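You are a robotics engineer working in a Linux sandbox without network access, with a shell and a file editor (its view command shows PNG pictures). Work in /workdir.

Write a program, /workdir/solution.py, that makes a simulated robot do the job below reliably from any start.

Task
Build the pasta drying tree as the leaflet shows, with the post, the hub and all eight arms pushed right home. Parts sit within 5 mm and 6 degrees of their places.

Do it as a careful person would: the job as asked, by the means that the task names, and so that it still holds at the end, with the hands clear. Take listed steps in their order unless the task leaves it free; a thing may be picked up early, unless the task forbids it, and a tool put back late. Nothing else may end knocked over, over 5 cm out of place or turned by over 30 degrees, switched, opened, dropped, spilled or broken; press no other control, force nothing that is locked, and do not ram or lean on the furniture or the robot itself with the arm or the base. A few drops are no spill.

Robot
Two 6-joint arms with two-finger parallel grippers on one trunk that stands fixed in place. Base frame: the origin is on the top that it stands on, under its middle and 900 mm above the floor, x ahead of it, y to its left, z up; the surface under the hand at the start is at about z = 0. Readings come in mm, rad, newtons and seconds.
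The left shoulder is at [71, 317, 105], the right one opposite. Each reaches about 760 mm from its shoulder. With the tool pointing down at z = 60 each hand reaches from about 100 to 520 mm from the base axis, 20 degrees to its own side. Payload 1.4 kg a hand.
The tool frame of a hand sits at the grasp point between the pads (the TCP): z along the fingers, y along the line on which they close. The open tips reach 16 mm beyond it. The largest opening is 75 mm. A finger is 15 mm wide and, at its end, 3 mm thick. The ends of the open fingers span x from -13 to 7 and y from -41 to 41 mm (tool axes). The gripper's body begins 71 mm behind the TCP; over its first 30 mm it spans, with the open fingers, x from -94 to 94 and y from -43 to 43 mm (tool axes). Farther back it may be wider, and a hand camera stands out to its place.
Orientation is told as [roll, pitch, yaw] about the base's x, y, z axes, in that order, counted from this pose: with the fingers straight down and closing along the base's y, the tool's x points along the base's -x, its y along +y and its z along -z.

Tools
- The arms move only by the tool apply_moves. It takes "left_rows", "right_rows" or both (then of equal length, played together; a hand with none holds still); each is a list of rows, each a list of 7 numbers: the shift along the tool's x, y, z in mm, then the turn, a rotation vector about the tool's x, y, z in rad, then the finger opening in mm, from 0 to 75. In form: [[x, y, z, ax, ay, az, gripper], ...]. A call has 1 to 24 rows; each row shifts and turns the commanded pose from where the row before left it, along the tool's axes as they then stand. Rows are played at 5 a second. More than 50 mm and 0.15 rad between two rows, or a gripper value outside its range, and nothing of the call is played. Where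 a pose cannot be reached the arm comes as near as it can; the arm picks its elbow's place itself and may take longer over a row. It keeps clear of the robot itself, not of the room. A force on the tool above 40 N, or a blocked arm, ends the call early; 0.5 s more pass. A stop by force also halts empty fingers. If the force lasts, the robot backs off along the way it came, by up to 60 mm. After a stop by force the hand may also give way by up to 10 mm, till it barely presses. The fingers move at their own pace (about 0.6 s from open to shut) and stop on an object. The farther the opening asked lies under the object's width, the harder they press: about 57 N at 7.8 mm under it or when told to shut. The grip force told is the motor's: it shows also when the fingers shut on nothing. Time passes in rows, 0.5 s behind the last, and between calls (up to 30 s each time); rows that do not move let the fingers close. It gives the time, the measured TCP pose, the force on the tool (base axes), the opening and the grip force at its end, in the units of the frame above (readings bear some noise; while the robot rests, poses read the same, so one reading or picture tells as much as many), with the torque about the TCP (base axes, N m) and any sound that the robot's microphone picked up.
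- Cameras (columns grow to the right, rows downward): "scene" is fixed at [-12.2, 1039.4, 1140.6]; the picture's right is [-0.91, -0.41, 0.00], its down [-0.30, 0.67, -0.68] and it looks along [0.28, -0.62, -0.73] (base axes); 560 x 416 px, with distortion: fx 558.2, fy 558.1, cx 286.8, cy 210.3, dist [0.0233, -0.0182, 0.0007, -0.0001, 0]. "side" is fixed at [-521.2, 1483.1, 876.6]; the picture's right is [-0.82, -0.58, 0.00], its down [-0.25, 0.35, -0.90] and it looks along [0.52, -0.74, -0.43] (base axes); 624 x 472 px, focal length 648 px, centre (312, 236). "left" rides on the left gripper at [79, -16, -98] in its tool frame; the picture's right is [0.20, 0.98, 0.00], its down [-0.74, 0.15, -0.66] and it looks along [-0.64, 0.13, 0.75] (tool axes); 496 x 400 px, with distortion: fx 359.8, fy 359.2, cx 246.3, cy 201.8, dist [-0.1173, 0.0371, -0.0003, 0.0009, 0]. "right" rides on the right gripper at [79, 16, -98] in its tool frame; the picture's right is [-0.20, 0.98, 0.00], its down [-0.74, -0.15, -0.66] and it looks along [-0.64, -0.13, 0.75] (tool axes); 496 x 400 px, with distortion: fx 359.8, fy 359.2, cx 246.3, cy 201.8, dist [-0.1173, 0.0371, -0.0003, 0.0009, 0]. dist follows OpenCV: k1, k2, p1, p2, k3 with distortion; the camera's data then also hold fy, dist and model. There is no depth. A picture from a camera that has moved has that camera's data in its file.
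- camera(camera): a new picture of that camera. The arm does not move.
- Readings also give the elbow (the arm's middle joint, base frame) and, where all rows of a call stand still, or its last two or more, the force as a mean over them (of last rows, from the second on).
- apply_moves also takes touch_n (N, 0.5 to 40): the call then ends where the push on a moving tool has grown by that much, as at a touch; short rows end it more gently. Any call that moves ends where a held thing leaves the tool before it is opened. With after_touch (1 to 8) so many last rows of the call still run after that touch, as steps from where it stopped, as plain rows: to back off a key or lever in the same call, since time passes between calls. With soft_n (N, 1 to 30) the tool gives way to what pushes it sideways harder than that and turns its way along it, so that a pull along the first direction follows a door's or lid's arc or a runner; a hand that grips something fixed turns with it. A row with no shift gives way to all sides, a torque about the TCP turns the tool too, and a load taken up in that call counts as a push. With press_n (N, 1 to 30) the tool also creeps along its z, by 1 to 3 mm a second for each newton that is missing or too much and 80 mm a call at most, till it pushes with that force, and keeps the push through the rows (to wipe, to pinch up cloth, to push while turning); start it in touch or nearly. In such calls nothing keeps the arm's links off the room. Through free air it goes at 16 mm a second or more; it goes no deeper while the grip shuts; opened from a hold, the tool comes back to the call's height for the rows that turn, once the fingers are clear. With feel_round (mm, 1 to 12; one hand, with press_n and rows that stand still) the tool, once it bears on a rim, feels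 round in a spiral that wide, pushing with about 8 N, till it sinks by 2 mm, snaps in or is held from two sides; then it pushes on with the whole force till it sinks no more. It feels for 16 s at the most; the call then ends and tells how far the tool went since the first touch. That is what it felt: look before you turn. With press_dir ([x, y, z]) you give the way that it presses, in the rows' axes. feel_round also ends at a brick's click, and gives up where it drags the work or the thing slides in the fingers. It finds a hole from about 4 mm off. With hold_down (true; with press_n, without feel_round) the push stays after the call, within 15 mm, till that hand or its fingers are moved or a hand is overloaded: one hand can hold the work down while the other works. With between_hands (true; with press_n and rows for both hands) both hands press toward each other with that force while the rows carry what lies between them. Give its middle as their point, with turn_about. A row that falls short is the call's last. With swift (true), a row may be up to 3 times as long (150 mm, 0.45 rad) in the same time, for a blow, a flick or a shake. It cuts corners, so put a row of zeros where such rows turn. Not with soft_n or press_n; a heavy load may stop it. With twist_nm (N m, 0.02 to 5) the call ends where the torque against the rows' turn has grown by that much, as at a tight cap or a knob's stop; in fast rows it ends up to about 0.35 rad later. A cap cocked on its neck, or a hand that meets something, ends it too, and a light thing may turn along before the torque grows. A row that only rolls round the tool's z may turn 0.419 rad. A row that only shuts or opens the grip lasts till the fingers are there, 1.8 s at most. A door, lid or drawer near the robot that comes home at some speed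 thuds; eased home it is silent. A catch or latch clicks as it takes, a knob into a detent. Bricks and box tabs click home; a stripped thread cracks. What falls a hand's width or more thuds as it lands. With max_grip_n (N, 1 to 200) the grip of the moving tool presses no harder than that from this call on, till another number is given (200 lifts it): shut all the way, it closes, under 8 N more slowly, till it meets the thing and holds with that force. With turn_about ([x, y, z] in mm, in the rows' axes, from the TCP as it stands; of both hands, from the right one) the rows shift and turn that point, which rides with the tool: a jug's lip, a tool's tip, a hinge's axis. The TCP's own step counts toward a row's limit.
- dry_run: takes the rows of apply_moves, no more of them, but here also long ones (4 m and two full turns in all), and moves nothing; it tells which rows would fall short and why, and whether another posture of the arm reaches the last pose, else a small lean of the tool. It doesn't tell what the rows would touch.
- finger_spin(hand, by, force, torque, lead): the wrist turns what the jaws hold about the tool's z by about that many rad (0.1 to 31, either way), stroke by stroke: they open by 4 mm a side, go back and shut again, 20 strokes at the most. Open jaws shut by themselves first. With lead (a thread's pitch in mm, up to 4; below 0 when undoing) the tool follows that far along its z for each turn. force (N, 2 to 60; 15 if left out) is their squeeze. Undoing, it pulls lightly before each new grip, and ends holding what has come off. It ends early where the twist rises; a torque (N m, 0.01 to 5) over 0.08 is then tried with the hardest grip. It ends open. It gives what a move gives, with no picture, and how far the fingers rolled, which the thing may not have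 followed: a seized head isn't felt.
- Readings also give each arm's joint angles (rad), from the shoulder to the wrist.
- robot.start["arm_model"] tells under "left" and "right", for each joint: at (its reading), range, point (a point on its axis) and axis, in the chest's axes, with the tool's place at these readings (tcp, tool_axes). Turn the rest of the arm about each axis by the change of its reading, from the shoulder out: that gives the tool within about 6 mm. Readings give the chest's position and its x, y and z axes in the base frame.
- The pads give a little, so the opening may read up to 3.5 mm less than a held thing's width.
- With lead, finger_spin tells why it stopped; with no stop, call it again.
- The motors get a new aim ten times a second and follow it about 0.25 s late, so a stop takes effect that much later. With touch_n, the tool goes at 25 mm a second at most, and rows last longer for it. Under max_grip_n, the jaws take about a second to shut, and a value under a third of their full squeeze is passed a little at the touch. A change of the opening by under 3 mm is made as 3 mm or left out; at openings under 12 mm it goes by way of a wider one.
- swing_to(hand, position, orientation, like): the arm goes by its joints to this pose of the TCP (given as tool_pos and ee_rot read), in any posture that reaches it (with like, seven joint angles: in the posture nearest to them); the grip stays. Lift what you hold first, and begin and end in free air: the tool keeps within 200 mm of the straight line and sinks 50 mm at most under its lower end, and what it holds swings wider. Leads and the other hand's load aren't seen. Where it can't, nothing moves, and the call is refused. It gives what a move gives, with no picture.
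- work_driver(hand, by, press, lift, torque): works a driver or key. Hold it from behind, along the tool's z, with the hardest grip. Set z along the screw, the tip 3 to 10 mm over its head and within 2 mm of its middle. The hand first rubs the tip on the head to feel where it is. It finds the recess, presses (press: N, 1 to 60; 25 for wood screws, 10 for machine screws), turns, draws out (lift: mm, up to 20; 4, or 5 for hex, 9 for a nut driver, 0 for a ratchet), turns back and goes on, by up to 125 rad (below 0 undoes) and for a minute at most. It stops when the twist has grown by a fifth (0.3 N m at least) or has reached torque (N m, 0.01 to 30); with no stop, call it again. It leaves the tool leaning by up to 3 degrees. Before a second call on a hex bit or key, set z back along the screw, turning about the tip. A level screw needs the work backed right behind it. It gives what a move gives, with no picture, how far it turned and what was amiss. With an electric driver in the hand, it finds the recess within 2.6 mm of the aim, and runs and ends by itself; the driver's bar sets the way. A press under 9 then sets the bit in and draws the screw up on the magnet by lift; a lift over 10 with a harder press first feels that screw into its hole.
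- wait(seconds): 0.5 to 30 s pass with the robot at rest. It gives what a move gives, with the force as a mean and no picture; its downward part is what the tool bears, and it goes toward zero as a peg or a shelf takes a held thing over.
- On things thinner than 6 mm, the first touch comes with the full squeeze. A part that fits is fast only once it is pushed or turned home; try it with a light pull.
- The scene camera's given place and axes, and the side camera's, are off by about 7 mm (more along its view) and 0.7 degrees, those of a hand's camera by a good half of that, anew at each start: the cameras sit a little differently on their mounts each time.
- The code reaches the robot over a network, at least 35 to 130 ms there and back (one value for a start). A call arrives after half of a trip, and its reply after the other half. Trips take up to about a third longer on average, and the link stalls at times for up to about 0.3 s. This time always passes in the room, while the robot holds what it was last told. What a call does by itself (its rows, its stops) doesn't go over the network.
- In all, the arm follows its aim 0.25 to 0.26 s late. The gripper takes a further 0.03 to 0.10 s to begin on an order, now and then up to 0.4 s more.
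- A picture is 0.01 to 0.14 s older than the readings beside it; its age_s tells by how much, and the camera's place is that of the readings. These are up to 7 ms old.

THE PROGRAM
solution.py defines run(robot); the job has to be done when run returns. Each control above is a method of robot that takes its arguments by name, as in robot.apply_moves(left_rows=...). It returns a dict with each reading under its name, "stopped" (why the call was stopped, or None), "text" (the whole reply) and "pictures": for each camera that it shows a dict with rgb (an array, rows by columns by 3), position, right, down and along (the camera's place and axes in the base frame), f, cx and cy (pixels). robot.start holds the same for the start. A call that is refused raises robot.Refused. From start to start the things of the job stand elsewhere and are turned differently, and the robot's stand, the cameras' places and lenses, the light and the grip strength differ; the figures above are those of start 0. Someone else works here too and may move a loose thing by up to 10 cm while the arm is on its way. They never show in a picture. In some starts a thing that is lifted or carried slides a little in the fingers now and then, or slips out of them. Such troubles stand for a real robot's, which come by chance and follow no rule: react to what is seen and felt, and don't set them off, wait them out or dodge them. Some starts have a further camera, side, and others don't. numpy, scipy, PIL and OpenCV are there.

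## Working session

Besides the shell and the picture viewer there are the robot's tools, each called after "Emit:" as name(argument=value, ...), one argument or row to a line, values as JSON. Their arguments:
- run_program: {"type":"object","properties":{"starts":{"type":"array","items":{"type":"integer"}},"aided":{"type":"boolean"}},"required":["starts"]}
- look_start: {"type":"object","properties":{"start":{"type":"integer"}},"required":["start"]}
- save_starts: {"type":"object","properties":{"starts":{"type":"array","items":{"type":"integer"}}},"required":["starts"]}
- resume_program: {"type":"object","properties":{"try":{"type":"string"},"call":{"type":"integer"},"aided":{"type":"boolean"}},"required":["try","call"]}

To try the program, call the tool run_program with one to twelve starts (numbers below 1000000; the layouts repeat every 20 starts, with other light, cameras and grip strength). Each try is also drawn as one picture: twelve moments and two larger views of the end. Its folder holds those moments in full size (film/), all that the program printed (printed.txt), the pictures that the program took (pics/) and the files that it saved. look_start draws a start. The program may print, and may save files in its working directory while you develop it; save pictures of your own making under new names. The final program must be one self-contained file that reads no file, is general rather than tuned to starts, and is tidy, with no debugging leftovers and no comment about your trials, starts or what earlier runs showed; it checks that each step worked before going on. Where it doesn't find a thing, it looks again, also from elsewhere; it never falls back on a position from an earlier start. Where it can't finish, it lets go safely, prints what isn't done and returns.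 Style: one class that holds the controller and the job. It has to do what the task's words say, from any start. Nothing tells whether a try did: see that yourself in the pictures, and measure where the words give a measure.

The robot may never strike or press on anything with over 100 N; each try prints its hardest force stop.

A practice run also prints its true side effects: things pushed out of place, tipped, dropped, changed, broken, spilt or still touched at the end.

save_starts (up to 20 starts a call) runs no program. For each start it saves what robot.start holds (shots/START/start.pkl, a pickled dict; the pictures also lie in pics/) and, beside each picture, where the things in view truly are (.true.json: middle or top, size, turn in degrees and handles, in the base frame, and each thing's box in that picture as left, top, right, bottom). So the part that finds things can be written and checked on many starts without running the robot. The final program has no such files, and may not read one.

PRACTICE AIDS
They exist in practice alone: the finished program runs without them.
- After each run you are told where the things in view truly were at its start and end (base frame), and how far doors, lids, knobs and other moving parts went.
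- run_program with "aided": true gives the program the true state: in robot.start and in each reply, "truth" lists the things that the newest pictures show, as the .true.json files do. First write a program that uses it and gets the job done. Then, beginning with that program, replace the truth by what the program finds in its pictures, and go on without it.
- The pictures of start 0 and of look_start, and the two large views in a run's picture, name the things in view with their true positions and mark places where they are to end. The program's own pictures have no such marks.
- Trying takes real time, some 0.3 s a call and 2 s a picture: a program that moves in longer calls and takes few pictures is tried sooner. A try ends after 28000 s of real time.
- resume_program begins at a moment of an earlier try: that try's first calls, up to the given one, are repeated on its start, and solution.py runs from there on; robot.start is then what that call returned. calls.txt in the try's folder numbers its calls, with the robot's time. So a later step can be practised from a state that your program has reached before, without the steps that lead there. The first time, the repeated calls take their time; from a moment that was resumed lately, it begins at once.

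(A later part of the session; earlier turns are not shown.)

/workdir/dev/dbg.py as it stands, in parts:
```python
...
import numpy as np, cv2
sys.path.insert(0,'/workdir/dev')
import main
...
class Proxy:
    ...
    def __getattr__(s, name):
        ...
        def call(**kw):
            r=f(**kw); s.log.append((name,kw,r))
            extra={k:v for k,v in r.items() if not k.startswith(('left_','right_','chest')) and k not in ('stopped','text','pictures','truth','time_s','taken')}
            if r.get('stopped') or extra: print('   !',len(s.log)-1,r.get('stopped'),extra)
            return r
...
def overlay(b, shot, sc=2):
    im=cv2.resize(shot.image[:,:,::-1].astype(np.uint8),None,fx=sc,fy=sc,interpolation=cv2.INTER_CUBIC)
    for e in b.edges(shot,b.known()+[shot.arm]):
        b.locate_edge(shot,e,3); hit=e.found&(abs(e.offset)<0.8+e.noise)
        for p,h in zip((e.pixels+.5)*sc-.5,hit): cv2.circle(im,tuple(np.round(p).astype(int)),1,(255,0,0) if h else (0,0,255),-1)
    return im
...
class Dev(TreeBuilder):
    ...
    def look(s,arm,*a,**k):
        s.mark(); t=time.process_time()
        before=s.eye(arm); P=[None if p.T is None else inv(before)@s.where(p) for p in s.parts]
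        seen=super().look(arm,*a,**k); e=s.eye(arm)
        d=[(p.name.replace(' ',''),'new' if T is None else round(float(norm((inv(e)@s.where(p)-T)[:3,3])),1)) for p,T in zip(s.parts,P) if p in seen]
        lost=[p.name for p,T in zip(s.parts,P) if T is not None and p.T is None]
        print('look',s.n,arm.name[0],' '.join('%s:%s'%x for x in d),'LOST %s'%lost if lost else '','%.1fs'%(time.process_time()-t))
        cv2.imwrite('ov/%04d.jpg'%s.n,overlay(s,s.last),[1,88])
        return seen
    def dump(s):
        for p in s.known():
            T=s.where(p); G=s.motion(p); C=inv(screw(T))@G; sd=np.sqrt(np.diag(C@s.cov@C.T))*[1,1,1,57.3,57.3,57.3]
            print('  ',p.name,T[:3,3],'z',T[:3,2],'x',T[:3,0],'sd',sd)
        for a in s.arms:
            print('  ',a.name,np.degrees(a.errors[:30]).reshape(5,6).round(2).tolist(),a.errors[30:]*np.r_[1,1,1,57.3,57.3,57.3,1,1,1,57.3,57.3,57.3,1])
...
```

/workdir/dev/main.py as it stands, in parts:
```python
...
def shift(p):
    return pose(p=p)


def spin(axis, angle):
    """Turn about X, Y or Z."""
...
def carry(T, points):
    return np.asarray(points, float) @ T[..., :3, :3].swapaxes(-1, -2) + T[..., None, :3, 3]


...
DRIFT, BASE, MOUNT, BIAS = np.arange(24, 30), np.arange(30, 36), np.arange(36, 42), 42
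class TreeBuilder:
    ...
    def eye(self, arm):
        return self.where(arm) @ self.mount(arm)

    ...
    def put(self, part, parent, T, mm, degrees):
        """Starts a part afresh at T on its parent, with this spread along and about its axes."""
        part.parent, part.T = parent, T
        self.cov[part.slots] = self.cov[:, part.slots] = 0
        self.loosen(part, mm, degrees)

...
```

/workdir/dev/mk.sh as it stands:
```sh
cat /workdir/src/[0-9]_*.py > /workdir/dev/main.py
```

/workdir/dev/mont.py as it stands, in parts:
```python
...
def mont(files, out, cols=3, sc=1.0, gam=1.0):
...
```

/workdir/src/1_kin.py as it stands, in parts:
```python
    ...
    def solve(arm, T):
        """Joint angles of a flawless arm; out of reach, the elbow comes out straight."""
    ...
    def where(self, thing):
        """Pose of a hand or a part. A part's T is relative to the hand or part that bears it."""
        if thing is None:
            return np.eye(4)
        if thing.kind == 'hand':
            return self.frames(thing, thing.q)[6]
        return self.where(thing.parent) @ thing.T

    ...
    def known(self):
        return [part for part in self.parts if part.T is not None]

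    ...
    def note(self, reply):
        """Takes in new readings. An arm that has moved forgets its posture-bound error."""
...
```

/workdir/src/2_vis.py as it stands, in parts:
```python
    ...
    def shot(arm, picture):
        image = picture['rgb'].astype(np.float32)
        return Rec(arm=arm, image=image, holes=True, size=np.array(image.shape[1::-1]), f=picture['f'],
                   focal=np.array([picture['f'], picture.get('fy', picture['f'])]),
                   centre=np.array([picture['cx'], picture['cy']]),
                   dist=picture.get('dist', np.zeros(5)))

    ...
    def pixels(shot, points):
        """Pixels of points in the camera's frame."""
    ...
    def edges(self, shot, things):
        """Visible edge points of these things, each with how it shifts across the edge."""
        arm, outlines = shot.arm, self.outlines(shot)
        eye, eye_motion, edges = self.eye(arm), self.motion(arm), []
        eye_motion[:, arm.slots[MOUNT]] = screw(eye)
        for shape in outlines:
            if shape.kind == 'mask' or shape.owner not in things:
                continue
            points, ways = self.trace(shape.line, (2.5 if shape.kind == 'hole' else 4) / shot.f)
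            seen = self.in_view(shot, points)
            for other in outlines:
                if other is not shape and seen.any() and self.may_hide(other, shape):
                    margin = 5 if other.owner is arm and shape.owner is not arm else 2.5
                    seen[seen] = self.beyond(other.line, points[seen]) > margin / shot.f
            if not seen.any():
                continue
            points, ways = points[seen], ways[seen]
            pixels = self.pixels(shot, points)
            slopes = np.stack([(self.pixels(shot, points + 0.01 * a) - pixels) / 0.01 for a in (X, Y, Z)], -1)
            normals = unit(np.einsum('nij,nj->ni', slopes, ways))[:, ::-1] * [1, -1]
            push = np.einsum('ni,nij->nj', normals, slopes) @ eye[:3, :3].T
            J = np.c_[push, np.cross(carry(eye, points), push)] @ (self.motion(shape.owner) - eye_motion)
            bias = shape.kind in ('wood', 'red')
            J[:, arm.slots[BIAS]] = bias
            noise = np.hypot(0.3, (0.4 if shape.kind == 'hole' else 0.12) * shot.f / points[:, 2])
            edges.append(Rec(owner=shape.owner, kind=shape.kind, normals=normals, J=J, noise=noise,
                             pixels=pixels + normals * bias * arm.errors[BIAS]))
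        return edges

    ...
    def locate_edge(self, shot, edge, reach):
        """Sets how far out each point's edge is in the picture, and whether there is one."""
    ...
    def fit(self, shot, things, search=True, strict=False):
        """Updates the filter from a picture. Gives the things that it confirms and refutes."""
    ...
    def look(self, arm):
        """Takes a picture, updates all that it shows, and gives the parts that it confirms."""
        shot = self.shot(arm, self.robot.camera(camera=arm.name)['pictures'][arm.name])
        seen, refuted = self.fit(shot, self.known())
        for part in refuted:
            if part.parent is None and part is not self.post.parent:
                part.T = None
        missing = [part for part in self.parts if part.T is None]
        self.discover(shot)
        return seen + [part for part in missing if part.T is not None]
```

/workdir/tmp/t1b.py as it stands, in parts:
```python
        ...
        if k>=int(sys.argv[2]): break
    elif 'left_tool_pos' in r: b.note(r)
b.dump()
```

```bash
cd /workdir && grep -v 'joints allow' runs/008_start1/printed.txt; sed -i "s/if not k.startswith(('left_','right_','chest'))/if not k.startswith(('left_','right_','chest')) and 'joints allow' not in k/" dev/dbg.py; cat dev/mont.py; ls runs/008_start1/ov
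```

```text
look 4 l rod3:new rod4:new rod5:new rod6:new  2.3s
look 6 l rod3:14.0 rod4:15.2 rod5:13.3 rod6:13.0  1.2s
look 8 l hub2:new rod3:20.1 rod5:20.5 rod6:20.9  2.9s
look 11 r post1:new rod7:new rod8:new rod9:new rod10:new  2.4s
look 13 r post1:13.7 rod7:6.3 rod8:6.3 rod9:6.6 rod10:7.3  1.0s
look 15 r foot0:new post1:4.3 hub2:14.4  1.7s
== mark 16 survey t 40.0
   foot 0 [313.96 164.08   7.84] z [ 0. -0.  1.] x [ 1.    0.02 -0.  ] sd [2.64 2.59 0.49 0.14 0.15 1.53]
   post 1 [350.56  13.65  19.8 ] z [1.   0.01 0.  ] x [ 0.  0. -1.] sd [1.01 2.44 3.18 0.6  0.4  0.76]
   hub 2 [482.62 275.43  -0.48] z [-0.01  0.    1.  ] x [0.99 0.15 0.01] sd [1.47 2.14 2.58 0.59 0.67 0.85]
   rod 3 [415.16 467.55  25.98] z [ 1.   -0.02  0.01] x [ 0.01  0.   -1.  ] sd [2.5  2.27 3.01 0.74 0.6  1.94]
   rod 4 [415.2  509.12  26.04] z [ 1.   -0.02  0.01] x [ 0.01  0.01 -1.  ] sd [2.71 2.31 3.49 0.75 0.65 1.98]
   rod 5 [414.86 425.56  26.54] z [ 1.   -0.02  0.01] x [ 0.01  0.   -1.  ] sd [2.38 2.24 2.56 0.74 0.54 1.95]
   rod 6 [414.37 383.63  27.32] z [ 1.   -0.01  0.01] x [ 0.01  0.01 -1.  ] sd [2.34 2.21 2.17 0.75 0.53 1.95]
   rod 7 [ 412.53 -150.58   23.21] z [-1.   -0.01  0.  ] x [-0.  0. -1.] sd [1.75 2.31 4.39 0.61 0.48 1.99]
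   rod 8 [ 412.08 -106.09   23.48] z [-1.   -0.01 -0.  ] x [ 0.   -0.01 -1.  ] sd [1.54 2.28 4.04 0.6  0.48 1.93]
   rod 9 [ 413.4  -195.18   22.84] z [-1.   -0.01  0.  ] x [-0.    0.01 -1.  ] sd [1.95 2.37 4.75 0.62 0.49 1.95]
   rod 10 [411.27 -61.75  23.82] z [1.   0.01 0.  ] x [ 0.    0.01 -1.  ] sd [1.35 2.26 3.71 0.6  0.51 1.97]
   left [[-0.09, -1.97, 0.76, -1.56, -0.27, 0.23], [0.0, -0.0, 0.02, -0.43, 1.06, -0.02], [0.0, -0.05, 0.02, -0.11, 0.7, -0.04], [-0.09, -0.06, 0.0, 0.02, -0.02, 0.02], [0.01, -0.01, -0.01, -0.03, 0.02, -0.03]] [ -3.69   0.03 -10.32  -0.92   0.18  -0.05   0.94  -2.59  -5.38   0.07   0.09   0.16  -0.34]
   right [[0.13, -0.22, -0.23, 0.77, -0.09, -2.63], [0.0, 0.03, 0.01, 0.29, -0.01, -0.0], [0.0, -0.01, -0.01, 0.01, -0.0, -0.01], [0.0, 0.01, -0.02, -0.0, -0.0, -0.0], [-0.0, 0.0, 0.0, 0.0, 0.0, 0.0]] [-4.08 -7.08  0.23 -0.41 -0.13  0.02 -5.12  0.86 -9.29  0.04 -0.05  0.15  0.08]
0 0 miss [-0.55 -0.71  0.76 -0.27  0.88  0.48] cmd-q [-0.55 -0.71  0.76 -0.27  0.88  0.48]
0 1 miss [ 0.06 -0.3   0.25  0.08  0.29  0.  ] cmd-q [-0.48 -1.01  1.01 -0.19  1.17  0.48]
0 2 miss [ 0.06 -0.3   0.25  0.08  0.29  0.  ] cmd-q [-0.42 -1.31  1.25 -0.11  1.46  0.48]
0 3 miss [-0.39 -0.48  0.96 -0.87 -0.28 -0.17] cmd-q [-0.81 -1.8   2.22 -0.98  1.18  0.31]
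0 4 miss [ 0.45 -0.53  0.71 -0.64 -0.55 -0.05] cmd-q [-0.36 -2.33  2.93 -1.62  0.63  0.26]
1 0 miss [ 0.78  2.25 -3.27  1.58 -1.3  -0.11] cmd-q [ 0.42 -0.08 -0.34 -0.05 -0.66  0.15]
1 1 miss [-0.33  1.6  -2.05  1.43  0.16 -0.15] cmd-q [ 0.09  1.52 -2.39  1.38 -0.5  -0.  ]
1 2 miss [-0.04 -1.57  2.54 -1.04 -0.09 -0.14] cmd-q [ 0.05 -0.05  0.15  0.34 -0.59 -0.15]
1 3 miss [-0.12 -1.69  2.67 -1.07 -0.08 -0.17] cmd-q [-0.07 -1.74  2.82 -0.73 -0.67 -0.31]
1 4 miss [ 1.06 -1.2  -0.43 -0.89 -0.1  -0.17] cmd-q [ 0.99 -2.94  2.4  -1.62 -0.77 -0.49]
2 0 miss [-0.93  2.27 -3.43  2.49  0.18 -0.38] cmd-q [ 0.06 -0.67 -1.03  0.87 -0.59 -0.87]
2 1 miss [0.74 1.43 0.81 0.11 0.07 0.5 ] cmd-q [ 0.8   0.76 -0.22  0.98 -0.51 -0.37]
2 2 miss [ 0.95  1.07 -0.96  0.05 -0.09  0.67] cmd-q [ 1.75  1.83 -1.18  1.03 -0.6   0.31]
2 3 miss [-0.71 -2.21  2.25 -1.29  0.08  0.49] cmd-q [ 1.04 -0.37  1.07 -0.26 -0.52  0.8 ]
2 4 miss [-0.7  -2.29  1.93 -1.35  0.09 -0.06] cmd-q [ 0.34 -2.66  3.   -1.61 -0.43  0.74]
3 0 miss [-0.19 -0.53 -1.61 -0.36  0.74  0.11] cmd-q [ 0.15 -3.19  1.38 -1.97  0.31  0.85]
3 1 miss [-0.36  1.07 -0.8   0.49  0.84 -0.22] cmd-q [-0.21 -2.12  0.58 -1.49  1.15  0.63]
3 2 miss [-0.01  0.61 -0.27  0.37 -0.39 -0.14] cmd-q [-0.22 -1.51  0.32 -1.12  0.76  0.49]
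3 3 miss [-0.01  0.61 -0.27  0.37 -0.39 -0.14] cmd-q [-0.24 -0.9   0.05 -0.75  0.37  0.35]
3 4 miss [ 0.09  0.01  2.03  0.13 -0.14 -0.15] cmd-q [-0.15 -0.89  2.08 -0.62  0.23  0.2 ]
4 0 miss [ 0.52  0.68 -3.58  0.47  0.03 -0.82] cmd-q [ 0.37 -0.21 -1.49 -0.15  0.27 -0.62]
4 1 miss [-0.05  0.54  1.81  0.49 -0.03  0.23] cmd-q [ 0.32  0.33  0.31  0.33  0.23 -0.38]
4 2 miss [-0.37  1.03 -1.38  0.75  0.22  0.26] cmd-q [-0.05  1.36 -1.07  1.09  0.46 -0.13]
4 3 miss [-0.11 -1.72  3.13 -1.75 -0.37  0.26] cmd-q [-0.16 -0.36  2.06 -0.66  0.08  0.14]
4 4 miss [ 0.38 -0.8   0.1  -1.14 -0.38  0.34] cmd-q [ 0.22 -1.16  2.16 -1.8  -0.29  0.48]
5 0 miss [ 1.8   2.1  -4.11  2.13 -0.62  0.63] cmd-q [ 2.01  0.93 -1.95  0.33 -0.91  1.11]
5 1 miss [-0.62  0.2   2.14 -0.21  0.46 -0.27] cmd-q [ 1.39  1.13  0.19  0.11 -0.45  0.83]
5 2 miss [-0.34  0.34  0.46  0.05  0.06 -0.14] cmd-q [ 1.05  1.47  0.65  0.17 -0.39  0.69]
5 3 miss [-0.5   0.45 -1.13  0.22  0.43 -0.24] cmd-q [ 0.55  1.93 -0.48  0.38  0.04  0.45]
5 4 miss [-0.86 -0.45  0.26 -0.11  0.33 -0.33] cmd-q [-0.3   1.47 -0.21  0.28  0.37  0.12]
6 0 miss [-0.39 -3.48  2.74 -3.08 -0.47 -0.89] cmd-q [-0.69 -2.    2.52 -2.8  -0.1  -0.78]
6 1 miss [ 1.21  0.51 -1.56  1.   -0.19 -0.13] cmd-q [ 0.52 -1.49  0.96 -1.81 -0.29 -0.91]
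6 2 miss [-0.08  1.1   0.41  0.4   0.22  0.57] cmd-q [ 0.44 -0.39  1.37 -1.41 -0.07 -0.34]
6 3 miss [ 0.02  1.81 -3.06  1.38  0.23  0.52] cmd-q [ 0.45  1.42 -1.69 -0.03  0.16  0.18]
6 4 miss [0.24 0.63 0.72 1.08 0.24 0.48] cmd-q [ 0.69  2.05 -0.96  1.05  0.4   0.66]
7 0 miss [ 0.93  1.44 -1.68  0.74 -0.02  0.44] cmd-q [ 1.62  3.49 -2.64  1.79  0.38  1.1 ]
7 1 miss [-0.61 -1.96  2.57 -0.82 -0.14 -0.01] cmd-q [ 1.01  1.53 -0.07  0.97  0.24  1.1 ]
7 2 miss [-0.34 -0.59 -0.54 -0.26 -0.03  0.01] cmd-q [ 0.66  0.94 -0.6   0.71  0.21  1.11]
7 3 miss [-0.57 -1.17  2.   -1.   -0.01 -0.54] cmd-q [ 0.09 -0.24  1.4  -0.29  0.2   0.57]
7 4 miss [ 0.4  -1.32  1.1  -1.14  0.11 -0.55] cmd-q [ 0.5  -1.56  2.5  -1.43  0.31  0.02]
8 0 miss [ 0.09  0.91 -0.9   0.05  0.47 -0.07] cmd-q [ 0.59 -0.65  1.59 -1.38  0.78 -0.06]
8 1 miss [-0.68  0.34 -0.4   0.16  0.86 -0.16] cmd-q [-0.09 -0.31  1.2  -1.23  1.64 -0.22]
8 2 miss [-0.17  1.16 -1.18  0.79 -0.78  0.09] cmd-q [-0.26  0.85  0.01 -0.43  0.86 -0.12]
8 3 miss [ 0.38 -0.13  0.36  0.46 -0.81  0.24] cmd-q [0.12 0.72 0.37 0.03 0.05 0.12]
8 4 miss [ 0.08 -1.42  0.59 -0.04 -0.54  0.1 ] cmd-q [ 0.19 -0.7   0.96 -0.01 -0.49  0.22]
9 0 miss [-0.22 -3.73  3.27 -2.14 -0.61  0.29] cmd-q [-0.03 -4.43  4.23 -2.15 -1.1   0.51]
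9 1 miss [ 0.21  0.02 -0.08 -0.89  0.18  0.04] cmd-q [ 0.18 -4.41  4.15 -3.04 -0.92  0.56]
9 2 miss [ 0.44  2.99 -2.98  1.61  0.16 -0.29] cmd-q [ 0.62 -1.42  1.17 -1.43 -0.76  0.27]
9 3 miss [-0.55  0.98  1.12  0.48  0.71 -0.51] cmd-q [ 0.07 -0.44  2.29 -0.95 -0.05 -0.24]
9 4 miss [ 0.93  0.9  -0.19  0.65 -0.26  0.36] cmd-q [ 1.01  0.46  2.1  -0.3  -0.3   0.12]
10 0 miss [-2.2   0.13 -1.65  0.28  1.54 -0.64] cmd-q [-1.19  0.59  0.46 -0.02  1.23 -0.52]
10 1 miss [-0.1  -0.08  1.3  -0.5  -0.07 -0.03] cmd-q [-1.3   0.51  1.76 -0.52  1.16 -0.55]
10 2 miss [ 0.2   0.14  0.78 -0.24 -0.1   0.05] cmd-q [-1.09  0.65  2.54 -0.76  1.07 -0.49]
10 3 miss [ 0.29  0.16 -1.51 -0.5  -0.25  0.18] cmd-q [-0.8   0.81  1.03 -1.26  0.82 -0.31]
10 4 miss [ 0.21 -0.96  0.2   0.09 -0.11  0.12] cmd-q [-0.59 -0.15  1.23 -1.17  0.71 -0.19]
11 0 miss [ 0.28 -0.07  0.55  0.79 -1.19  0.38] cmd-q [-0.31 -0.21  1.78 -0.38 -0.48  0.19]
11 1 miss [-0.03 -0.32  0.79  0.4  -0.17  0.18] cmd-q [-0.35 -0.54  2.56  0.02 -0.66  0.37]
11 2 miss [ 0.74  0.66 -2.83  0.5  -0.06  0.16] cmd-q [ 0.39  0.13 -0.27  0.52 -0.72  0.54]
11 3 miss [ 0.15  0.1  -0.07 -0.29 -0.39  0.05] cmd-q [ 0.54  0.23 -0.34  0.23 -1.11  0.59]
11 4 miss [ 0.76 -0.75  1.94 -0.37 -0.27  0.06] cmd-q [ 1.3  -0.52  1.61 -0.15 -1.37  0.64]
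12 0 miss [-0.81  0.37  0.27 -0.34  0.73 -0.79] cmd-q [ 0.49 -0.15  1.88 -0.49 -0.64 -0.15]
12 1 miss [-0.16 -0.81  0.75 -0.58  0.61 -0.33] cmd-q [ 0.33 -0.96  2.63 -1.07 -0.03 -0.48]
12 2 miss [ 0.06 -0.57 -1.83  0.03  0.64  0.09] cmd-q [ 0.39 -1.53  0.8  -1.04  0.61 -0.39]
12 3 miss [ 1.17 -0.57  1.21 -0.14 -0.8   0.51] cmd-q [ 1.55 -2.1   2.01 -1.18 -0.19  0.11]
12 4 miss [ 0.44 -0.28  0.89 -0.1  -0.78  0.42] cmd-q [ 1.99 -2.38  2.91 -1.28 -0.97  0.53]
13 0 miss [-2.34 -3.16  2.02 -2.15  1.24  0.06] cmd-q [-0.34 -5.54  4.92 -3.43  0.27  0.58]
13 1 miss [-0.41  4.05 -3.38  1.08  0.04 -0.39] cmd-q [-0.76 -1.49  1.54 -2.35  0.31  0.19]
13 2 miss [-0.58  1.71 -0.77  1.55  0.28 -0.36] cmd-q [-1.33  0.22  0.77 -0.8   0.59 -0.17]
13 3 miss [ 1.24  0.74 -0.26  0.56 -0.59 -0.29] cmd-q [-0.09  0.96  0.5  -0.25  0.   -0.46]
13 4 miss [ 0.85 -0.89  0.87 -0.25 -0.45  0.08] cmd-q [ 0.76  0.07  1.37 -0.5  -0.45 -0.38]
import sys, cv2, numpy as np, glob, os
def mont(files, out, cols=3, sc=1.0, gam=1.0):
    ims=[]
    for f in files:
        im=cv2.imread(f) if isinstance(f,str) else f
        if gam!=1: im=(255*(im/255.)**gam).astype(np.uint8)
        if sc!=1: im=cv2.resize(im,None,fx=sc,fy=sc,interpolation=cv2.INTER_CUBIC if sc>1 else cv2.INTER_AREA)
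        im=im.copy()
        if isinstance(f,str): cv2.putText(im,os.path.basename(f)[:-4],(3,14),0,0.5,(255,255,0),1)
        ims.append(im)
    H=max(i.shape[0] for i in ims); W=max(i.shape[1] for i in ims)
    rows=(len(ims)+cols-1)//cols
    M=np.zeros((rows*H,cols*W,3),np.uint8)
    for k,i in enumerate(ims): M[k//cols*H:k//cols*H+i.shape[0],k%cols*W:k%cols*W+i.shape[1]]=i
    cv2.imwrite(out,M)
if __name__=='__main__':
    run=glob.glob(f'/workdir/runs/{int(sys.argv[1]):03d}_*')[0]
    cols=int(sys.argv[2]); sc=float(sys.argv[3])
    fs=[]
    for a in sys.argv[4:]:
        fs+=sorted(glob.glob(f'{run}/pics/{int(a):03d}_*.png')) if a.isdigit() else sorted(glob.glob(f'{run}/{a}'))
    mont(fs,'/workdir/tmp/m.png',cols,sc)
0004.jpg
0006.jpg
0008.jpg
0011.jpg
0013.jpg
0015.jpg
```

```bash
cd /workdir && python dev/mont.py 8 3 0.65 'ov/*.jpg'
```

```text
(no output)
```

View /workdir/tmp/m.png

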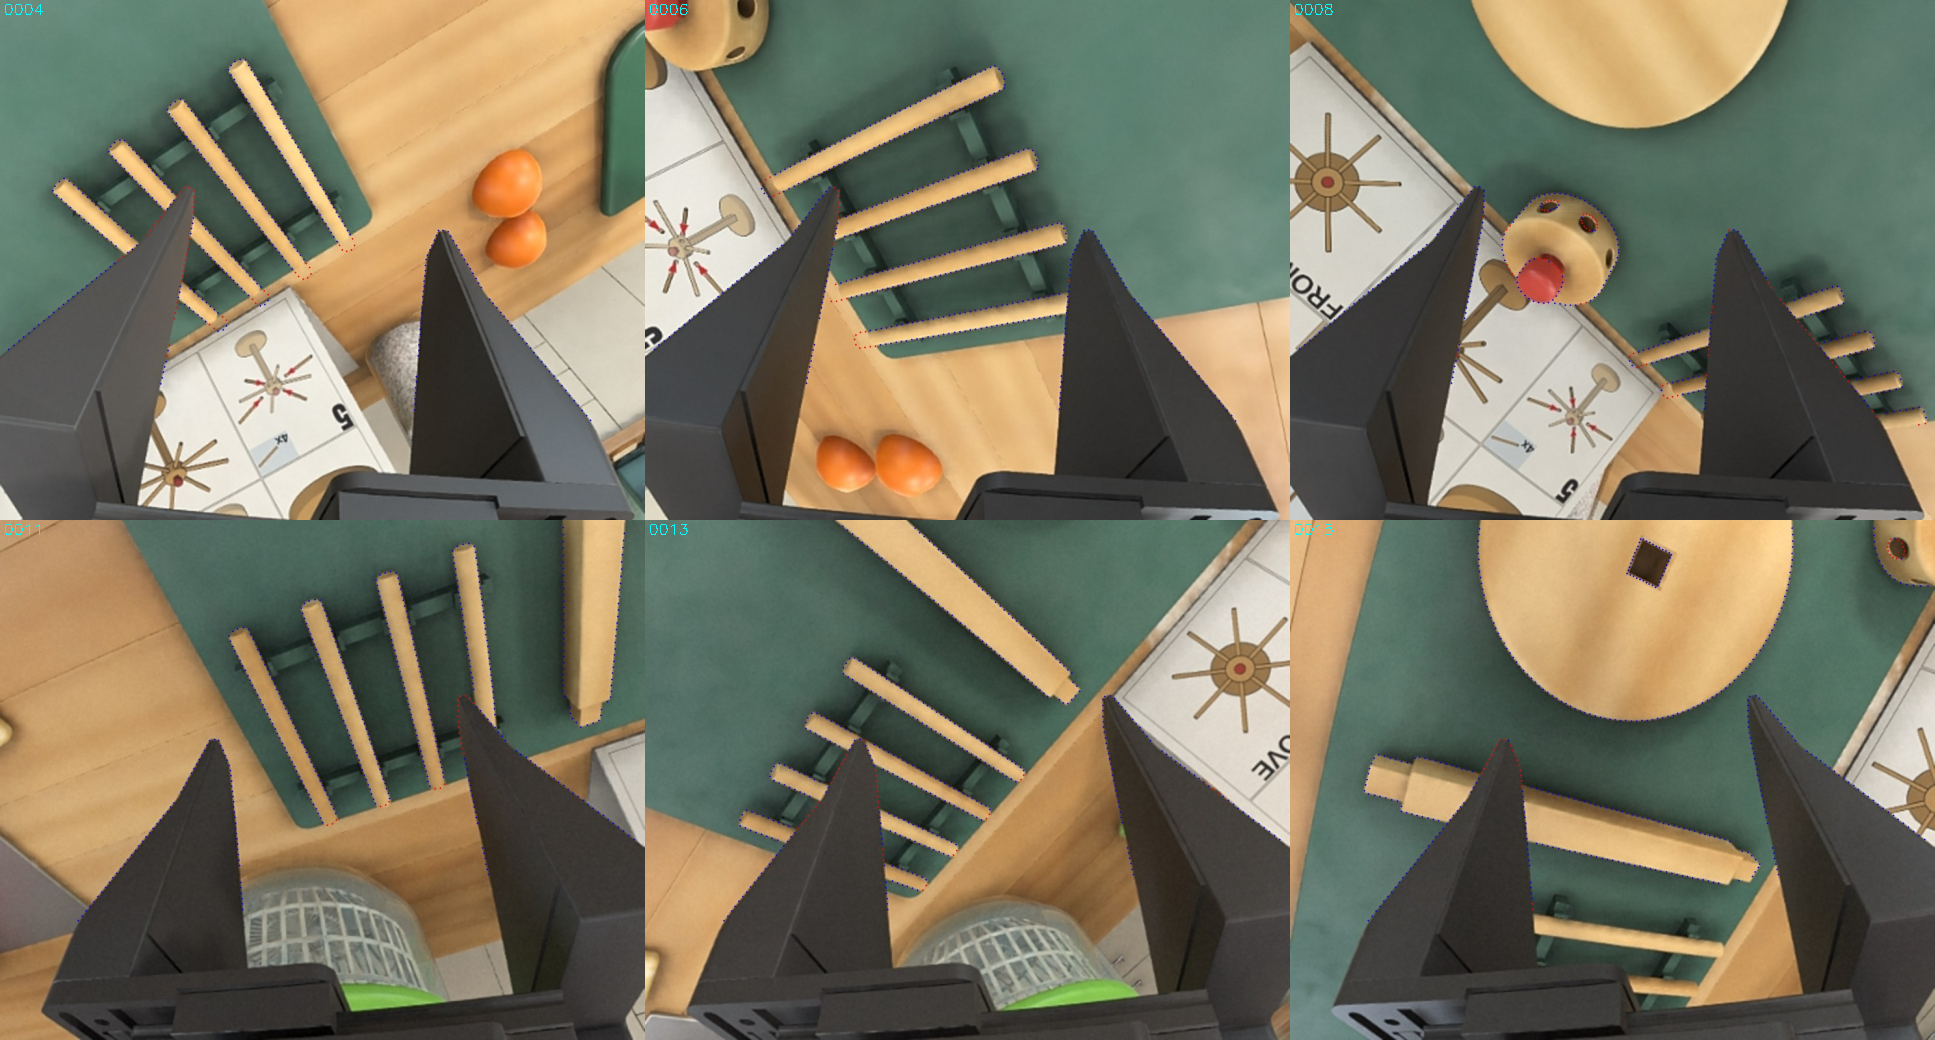

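```bash
cd /workdir && export OMP_NUM_THREADS=1 && sed -i 's/edges.append(Rec(owner=shape.owner, kind=shape.kind, normals=normals, J=J, noise=noise,/edges.append(Rec(owner=shape.owner, kind=shape.kind, normals=normals, J=J, noise=noise, points=points,/' src/2_vis.py && sh dev/mk.sh && cat > dev/truth.py <<'E'
from dbg import *
import json
LAY={}
def true_parts(start):
    """true start poses (foot, post, hub, rods) for a layout"""
    import glob
    th={}
    for f in glob.glob(f'/workdir/shots/{start%20}/pics/*.true.json'):
        for t in json.load(open(f))['things']: th.setdefault(t['name'],{})[tuple(t['centre'])]=t
    p=list(th['drying tree post'].values())[0]; h=list(th['drying tree hub'].values())[0]
    f=np.array(p['centre'])+[-35,150,-12]
    out=[shift(f),shift(p['centre'])@spin(Y,pi/2),shift(np.array(h['centre'])-30*Z)@spin(Z,radians(h['yaw']+90))]
    for y in (224,268,312,356,-226,-270,-314,-358): out.append(shift(f+[95,y,16])@spin(Y,pi/2))
    return out
E
cat > dev/cal.py <<'E'
import sys; sys.path.insert(0,'/workdir/dev')
from truth import *
os.chdir('/workdir/tmp')
rows=[]
for run in sys.argv[1:]:
    log=pickle.load(open(f'/workdir/runs/{run}/log.pkl','rb')); st=int(run.split('start')[1])
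    class R: start=log[0][2]; Refused=Exception
    b=Dev(R)
    for arm in b.arms: b.fit(b.shot(arm,R.start['pictures'][arm.name]),[arm])
    for p,T in zip(b.parts,true_parts(st)): b.put(p,None,T,0.2,0.05)
    for k,(name,kw,r) in enumerate(log[1:]):
        if name=='camera' and kw['camera'] in('left','right'):
            arm=getattr(b,kw['camera']); sh=b.shot(arm,r['pictures'][arm.name])
            seen,ref=b.fit(sh,b.known())
            E=b.edges(sh,seen)
            for e in E:
                b.locate_edge(sh,e,3)
                P=carry(inv(b.where(e.owner))@b.eye(arm),e.points)
                ok=e.found&(abs(e.offset)<2)
                rows.append(dict(run=run,k=k,arm=arm.name,part=e.owner.kind,kind=e.kind,P=P[ok],Jt=e.J[ok][:,e.owner.slots[:3]],Jc=e.J[ok][:,arm.slots[MOUNT]],off=e.offset[ok]+e.J[ok][:,arm.slots[BIAS]]*arm.errors[BIAS],z=e.points[ok,2],px=e.pixels[ok],n=e.normals[ok]))
            print(k,arm.name,[p.name for p in seen],[p.name for p in ref])
            if run.startswith('008'): cv2.imwrite('ov/%04d.jpg'%k,overlay(b,sh))
        elif 'left_tool_pos' in r: b.note(r)
    b.dump()
    pickle.dump(rows,open('cal_%s.pkl'%run,'wb')); rows=[]
E
(python dev/cal.py 008_start1 005_start1 > tmp/c1.txt &  python dev/cal.py 005_start9 > tmp/c9.txt; wait); head -22 tmp/c1.txt; tail -14 tmp/c1.txt; tail -14 tmp/c9.txt; grep -v '\[\]$' tmp/c1.txt tmp/c9.txt | grep -v '   '
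```

```text
3 left ['rod 3', 'rod 4', 'rod 5', 'rod 6'] []
5 left ['hub 2', 'rod 3', 'rod 4', 'rod 5', 'rod 6'] []
7 left ['foot 0', 'hub 2', 'rod 3', 'rod 4', 'rod 5'] []
10 right ['post 1', 'rod 7', 'rod 8', 'rod 9', 'rod 10'] []
12 right ['post 1', 'rod 7', 'rod 8', 'rod 9', 'rod 10'] []
14 right ['foot 0', 'post 1', 'hub 2'] []
   foot 0 [324.85 170.04   7.7 ] z [0. 0. 1.] x [ 1.  0. -0.] sd [0.16 0.14 0.18 0.05 0.05 0.05]
   post 1 [359.96  19.72  20.09] z [ 1.  0. -0.] x [-0. -0. -1.] sd [0.17 0.12 0.17 0.04 0.05 0.05]
   hub 2 [485.11 276.1    8.1 ] z [0. 0. 1.] x [-0.17  0.98 -0.  ] sd [0.14 0.16 0.17 0.05 0.05 0.05]
   rod 3 [420.04 394.09  24.18] z [ 1.  0. -0.] x [-0.  0. -1.] sd [0.15 0.11 0.16 0.04 0.05 0.05]
   rod 4 [420.04 438.04  24.03] z [1. 0. 0.] x [ 0. -0. -1.] sd [0.15 0.11 0.16 0.04 0.05 0.05]
   rod 5 [420.03 482.04  23.97] z [ 1. -0.  0.] x [ 0.  0. -1.] sd [0.15 0.12 0.16 0.04 0.05 0.05]
   rod 6 [419.98 525.97  23.94] z [ 1. -0. -0.] x [-0. -0. -1.] sd [0.17 0.15 0.17 0.05 0.05 0.05]
   rod 7 [420.   -55.94  24.01] z [1. 0. 0.] x [ 0.  0. -1.] sd [0.17 0.11 0.17 0.04 0.05 0.05]
   rod 8 [ 420.04 -100.01   24.  ] z [ 1.  0. -0.] x [-0. -0. -1.] sd [0.17 0.11 0.17 0.04 0.05 0.05]
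   rod 9 [ 419.99 -144.02   24.  ] z [ 1.  0. -0.] x [-0.  0. -1.] sd [0.17 0.12 0.17 0.04 0.05 0.05]
   rod 10 [ 419.97 -188.04   23.99] z [ 1.  0. -0.] x [-0.  0. -1.] sd [0.18 0.16 0.18 0.05 0.05 0.05]
   left [[-0.23, -0.43, -0.37, -2.71, 0.1, -0.44], [0.0, 0.0, -0.01, 0.02, 0.29, 0.05], [0.0, -0.01, -0.01, 0.01, 0.16, 0.1], [0.01, -0.01, -0.0, -0.0, -0.01, -0.03], [-0.0, -0.0, -0.0, 0.01, 0.0, 0.01]] [-12.32   3.01  -1.7   -0.42  -0.1   -0.07   0.56  -2.28  -5.33   0.25   0.24   0.16  -0.01]
   right [[-0.05, -0.41, 0.36, 0.61, -0.09, -2.17], [0.0, 0.01, 0.01, 0.41, 0.07, 0.01], [0.0, -0.01, 0.01, 0.01, 0.02, 0.02], [-0.0, 0.01, 0.01, -0.0, -0.01, -0.0], [-0.0, -0.0, 0.0, 0.0, -0.0, -0.0]] [ 5.83  1.78 -1.56 -0.3  -0.27 -0.03 -5.11  0.78 -9.29 -0.   -0.05  0.16  0.  ]
2 left ['foot 0', 'post 1', 'hub 2', 'rod 7'] []
4 left ['foot 0', 'post 1', 'rod 7', 'rod 8', 'rod 9', 'rod 10'] []
6 left ['foot 0', 'post 1', 'rod 7', 'rod 8'] []
112 right ['foot 0', 'post 1', 'hub 2', 'rod 7', 'rod 8', 'rod 9'] []
   foot 0 [324.96 170.07   6.91] z [0. 0. 1.] x [ 1. -0. -0.] sd [0.09 0.09 0.09 0.03 0.04 0.05]
   post 1 [360.04  19.79  19.95] z [ 1. -0.  0.] x [ 0.  0. -1.] sd [0.08 0.08 0.09 0.02 0.03 0.05]
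   hub 2 [484.93 275.77   7.9 ] z [-0.  0.  1.] x [-0.17  0.98 -0.  ] sd [0.09 0.1  0.1  0.04 0.04 0.05]
   rod 3 [419.95 394.08  24.33] z [ 1. -0. -0.] x [-0. -0. -1.] sd [0.13 0.11 0.16 0.04 0.04 0.05]
   rod 4 [420.03 438.19  24.23] z [ 1. -0. -0.] x [-0. -0. -1.] sd [0.15 0.14 0.18 0.05 0.05 0.05]
   rod 5 [419.98 482.11  24.12] z [ 1. -0. -0.] x [-0. -0. -1.] sd [0.16 0.17 0.19 0.05 0.05 0.05]
   rod 6 [420.03 526.07  24.08] z [ 1. -0. -0.] x [-0. -0. -1.] sd [0.17 0.18 0.19 0.05 0.05 0.05]
   rod 7 [420.06 -55.9   23.95] z [ 1.  0. -0.] x [-0.  0. -1.] sd [0.09 0.08 0.11 0.03 0.04 0.05]
   rod 8 [ 420.1  -100.     24.06] z [ 1.  0. -0.] x [-0. -0. -1.] sd [0.1  0.08 0.12 0.03 0.04 0.05]
   rod 9 [ 420.04 -144.09   24.07] z [ 1.  0. -0.] x [-0.  0. -1.] sd [0.11 0.09 0.13 0.04 0.04 0.05]
   rod 10 [ 419.89 -188.09   24.4 ] z [ 1. -0.  0.] x [ 0.  0. -1.] sd [0.13 0.12 0.16 0.05 0.05 0.05]
   left [[-0.33, 0.12, -0.2, -4.05, 0.07, 0.0], [0.0, 0.1, 0.17, 0.4, 1.14, -0.04], [0.0, 0.0, -0.01, 0.16, 0.17, -0.08], [-0.11, -0.05, -0.01, 0.01, -0.0, -0.05], [0.0, -0.0, -0.0, -0.0, 0.0, -0.0]] [-13.66   1.1    2.58  -0.16  -1.24   0.14  -0.48  -2.17  -4.69   0.4    0.62  -0.03  -0.23]
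   right [[-0.16, 0.21, 0.5, 0.1, 0.33, -2.6], [0.0, 0.05, -0.0, 0.51, 0.79, 0.05], [0.0, 0.01, 0.01, 0.09, 0.15, 0.12], [-0.08, -0.04, 0.01, -0.02, 0.02, -0.02], [0.0, 0.0, 0.0, -0.0, -0.0, 0.01]] [ 3.07  2.82  0.27 -0.1  -0.96 -0.21 -4.53  0.8  -9.3  -0.01 -0.26  0.21 -0.09]
111 right ['foot 0', 'post 1', 'rod 7'] []
   foot 0 [274.91 270.13   7.22] z [ 0. -0.  1.] x [ 1.  0. -0.] sd [0.09 0.09 0.09 0.03 0.04 0.05]
   post 1 [310.04 119.8   20.01] z [ 1.  0. -0.] x [-0. -0. -1.] sd [0.08 0.08 0.1  0.02 0.03 0.05]
   hub 2 [390.   414.76   8.31] z [-0.  0.  1.] x [ 1. -0.  0.] sd [0.1  0.09 0.1  0.04 0.04 0.05]
   rod 3 [370.05 494.18  24.43] z [ 1. -0.  0.] x [ 0.  0. -1.] sd [0.11 0.11 0.15 0.04 0.04 0.05]
   rod 4 [370.01 538.27  24.2 ] z [ 1.  0. -0.] x [-0.  0. -1.] sd [0.13 0.15 0.17 0.05 0.05 0.05]
   rod 5 [370.05 582.24  24.11] z [1. 0. 0.] x [ 0.  0. -1.] sd [0.14 0.15 0.18 0.05 0.05 0.05]
   rod 6 [370.06 625.88  23.61] z [1. 0. 0.] x [ 0.  0. -1.] sd [0.15 0.19 0.18 0.05 0.05 0.05]
   rod 7 [369.94  44.1   23.97] z [ 1.  0. -0.] x [-0. -0. -1.] sd [0.09 0.08 0.12 0.03 0.04 0.05]
   rod 8 [369.98  -0.08  24.01] z [ 1.  0. -0.] x [-0.  0. -1.] sd [0.1  0.08 0.12 0.03 0.04 0.05]
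   rod 9 [369.96 -44.13  23.98] z [ 1.  0. -0.] x [-0.  0. -1.] sd [0.11 0.09 0.14 0.04 0.04 0.05]
   rod 10 [370.01 -88.16  24.14] z [1. 0. 0.] x [ 0. -0. -1.] sd [0.12 0.11 0.15 0.04 0.05 0.05]
   left [[0.65, -0.07, -0.41, 0.6, -2.87, -0.15], [0.0, 0.03, -0.05, 0.59, 0.67, -0.06], [0.0, -0.0, -0.01, 0.07, 0.17, -0.12], [-0.09, -0.04, -0.0, -0.01, -0.02, -0.01], [0.0, -0.0, -0.0, 0.0, 0.0, -0.0]] [-0.04  2.94 -1.39  0.11 -0.08  0.22 -2.59 -0.16  3.02  0.24 -0.09 -0.43 -0.12]
   right [[0.07, 0.06, 0.38, -0.28, -0.14, -0.95], [0.0, 0.05, 0.03, 0.39, 0.68, 0.07], [0.0, 0.0, 0.01, 0.06, 0.12, 0.13], [-0.1, -0.04, 0.0, -0.0, -0.0, -0.02], [0.0, -0.0, -0.0, 0.0, -0.0, 0.0]] [ 1.33 -0.01  0.26  0.2  -0.65  0.01  1.31  4.17  9.83 -0.16 -0.07 -0.16 -0.16]
```

```bash
cd /workdir && export OMP_NUM_THREADS=1 && cat > dev/cal2.py <<'E'
import sys,pickle,numpy as np,glob,collections
np.set_printoptions(suppress=True,precision=2,linewidth=200)
names=['rodR','rodL','postW','postSh','tenW','tenL','footR','footH','footB','fholeW','fholeZ','hubR','hubH','hubB','holeR','holeIn','holeZ','knobR','knobTop','knobBot','biasW','biasR','biasH']
ix={n:i for i,n in enumerate(names)}
def design(e):
    P,Jt=e['P'],e['Jt']; D=np.zeros((len(P),len(names)))
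    rad=P*[1,1,0]; rad/=np.linalg.norm(rad,axis=1,keepdims=True)+1e-9
    jr=(Jt*rad).sum(1); jz=Jt[:,2]; z=P[:,2]; sq=(Jt[:,:2]*np.sign(P[:,:2])).sum(1)
    p,k=e['part'],e['kind']
    def S(n,v): D[:,ix[n]]=v
    if p=='rod': S('rodR',jr); S('rodL',jz*np.sign(z)*(abs(z)>83))
    if p=='post':
        ten=abs(P[:,:2]).max(1)<9; S('postW',sq*~ten); S('tenW',sq*ten); S('postSh',jz*np.sign(z)*~ten*(abs(z)>108)); S('tenL',jz*np.sign(z)*ten*(abs(z)>128))
    if p=='foot' and k=='wood': S('footR',jr); S('footH',jz*(z>20)); S('footB',jz*(z<5))
    if p=='foot' and k=='hole': S('fholeW',sq); S('fholeZ',jz)
    if p=='hub' and k=='wood': S('hubR',jr); S('hubH',jz*(z>28)); S('hubB',jz*(z<5))
    if p=='hub' and k=='hole':
        a=np.round(np.arctan2(P[:,1],P[:,0])/(np.pi/4))*np.pi/4; ax=np.c_[np.cos(a),np.sin(a),0*a]
        d=P-[0,0,17]; d-=ax*(d*ax).sum(1,keepdims=True); d/=np.linalg.norm(d,axis=1,keepdims=True)
        S('holeR',(Jt*d).sum(1)); S('holeIn',(Jt*ax).sum(1)); S('holeZ',jz)
    if k=='red': S('knobR',jr); S('knobTop',jz*(z>55)); S('knobBot',jz*(z<47))
    S({'wood':'biasW','red':'biasR','hole':'biasH'}[k],1)
    return D
for f in sys.argv[1:]:
  for arm in ('left','right'):
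    rows=[e for e in pickle.load(open(f,'rb')) if e['arm']==arm and len(e['P'])]
    G=collections.defaultdict(list)
    for e in rows: G[e['k']].append(e)
    blocks=[(np.vstack([design(e) for e in es]),np.vstack([e['Jc'] for e in es]),np.concatenate([e['off'] for e in es])) for es in G.values()]
    x=np.zeros(len(names)); W=[np.ones(len(b[2])) for b in blocks]
    for it in range(5):
        H=np.eye(len(names))*1.0; g=np.zeros(len(names)); res=[]
        for i,(D,C,o) in enumerate(blocks):
            w=W[i]/0.3**2/5; K=np.linalg.inv(C.T@(C*w[:,None])+np.diag([.2,.2,.2,1e4,1e4,1e4]))@(C*w[:,None]).T
            Dp=D-C@K@D; op=o-C@K@o
            H+=D.T@(Dp*w[:,None]); g+=D.T@(op*w)
            r=op-Dp@x; W[i]=1/(1+(r/0.6)**2)**2; res.append(r)
        x=np.linalg.solve(H,g)
    sd=np.sqrt(np.diag(np.linalg.inv(H)))
    print(f,arm,'mad %.2f'%np.median(abs(np.concatenate(res))),' '.join('%s %.2f(%.2f)'%(n,a,s) for n,a,s in zip(names,x,sd) if s<0.6))
E
python dev/cal2.py tmp/cal_*.pkl; python - <<'E'
import sys; sys.path.insert(0,'/workdir/dev')
from mont import *
mont(['/workdir/tmp/ov/%04d.jpg'%k for k in (3,7)],'/workdir/tmp/m.png',2,1)
E
```

```text
tmp/cal_005_start1.pkl left mad 0.11 rodR 0.08(0.05) rodL 0.05(0.10) postW -0.06(0.03) postSh -0.24(0.15) tenW 0.05(0.05) tenL 0.24(0.08) footR 0.05(0.04) footH -0.17(0.08) footB 0.75(0.13) fholeW -0.35(0.09) fholeZ 0.65(0.09) hubR 0.40(0.05) hubH -0.05(0.13) hubB 0.39(0.12) holeR -0.23(0.14) holeIn -0.42(0.10) holeZ 1.70(0.16) knobR -0.02(0.14) knobTop -0.20(0.15) knobBot -1.08(0.19) biasW -0.30(0.05) biasR -0.10(0.18) biasH 0.04(0.11)
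tmp/cal_005_start1.pkl right mad 0.11 rodR 0.00(0.03) rodL -0.17(0.10) postW -0.21(0.03) postSh -0.48(0.14) tenW -0.18(0.05) tenL 0.09(0.08) footR -0.04(0.06) footH -0.52(0.12) footB 0.53(0.12) fholeW -0.15(0.10) fholeZ 0.31(0.12) hubR 0.09(0.11) hubH -0.26(0.21) hubB 0.17(0.17) holeR 0.10(0.16) holeIn -0.58(0.15) holeZ 1.32(0.19) knobR -0.15(0.49) knobTop -0.58(0.34) knobBot -0.80(0.35) biasW 0.06(0.05) biasR 0.15(0.43) biasH -0.20(0.11)
tmp/cal_005_start9.pkl left mad 0.11 rodR -0.01(0.06) rodL -0.05(0.11) postW -0.10(0.03) postSh -0.20(0.15) tenW -0.01(0.05) tenL 0.22(0.11) footR 0.08(0.05) footH -0.46(0.08) footB 0.76(0.12) fholeW -0.44(0.07) fholeZ 0.50(0.09) hubR 0.25(0.06) hubH 0.10(0.13) hubB 0.20(0.13) holeR -0.27(0.13) holeIn -0.49(0.14) holeZ 1.26(0.20) knobR -0.00(0.10) knobTop -0.15(0.17) knobBot -1.37(0.22) biasW -0.10(0.05) biasR -0.07(0.16) biasH 0.04(0.11)
tmp/cal_005_start9.pkl right mad 0.13 rodR 0.04(0.03) rodL 0.09(0.10) postW -0.17(0.03) postSh -0.23(0.13) tenW -0.13(0.04) tenL 0.20(0.09) footR 0.05(0.05) footH -0.52(0.12) footB 0.14(0.10) fholeW -0.24(0.09) fholeZ 0.24(0.12) hubR 0.08(0.13) hubH 0.01(0.34) hubB 0.01(0.19) holeR -0.01(0.15) holeIn -0.58(0.16) holeZ 1.24(0.19) knobTop -0.51(0.53) knobBot -0.85(0.47) biasW -0.05(0.05) biasH -0.15(0.11)
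tmp/cal_008_start1.pkl left mad 0.10 rodR -0.02(0.15) rodL -0.22(0.25) footR -0.18(0.34) hubR 0.12(0.21) hubH -0.13(0.43) hubB 0.41(0.39) holeR 0.01(0.47) holeIn -0.54(0.34) holeZ 1.34(0.52) knobR -0.22(0.52) knobTop -0.48(0.51) knobBot -1.10(0.52) biasW 0.03(0.19) biasH -0.07(0.42)
tmp/cal_008_start1.pkl right mad 0.09 rodR -0.23(0.15) rodL -0.53(0.32) postW -0.38(0.11) postSh -0.24(0.32) tenW -0.33(0.13) tenL 0.09(0.21) footR -0.32(0.23) footH -0.78(0.57) fholeW -0.31(0.42) hubR 0.18(0.33) holeR -0.38(0.58) holeIn -0.77(0.55) biasW 0.37(0.17)
```

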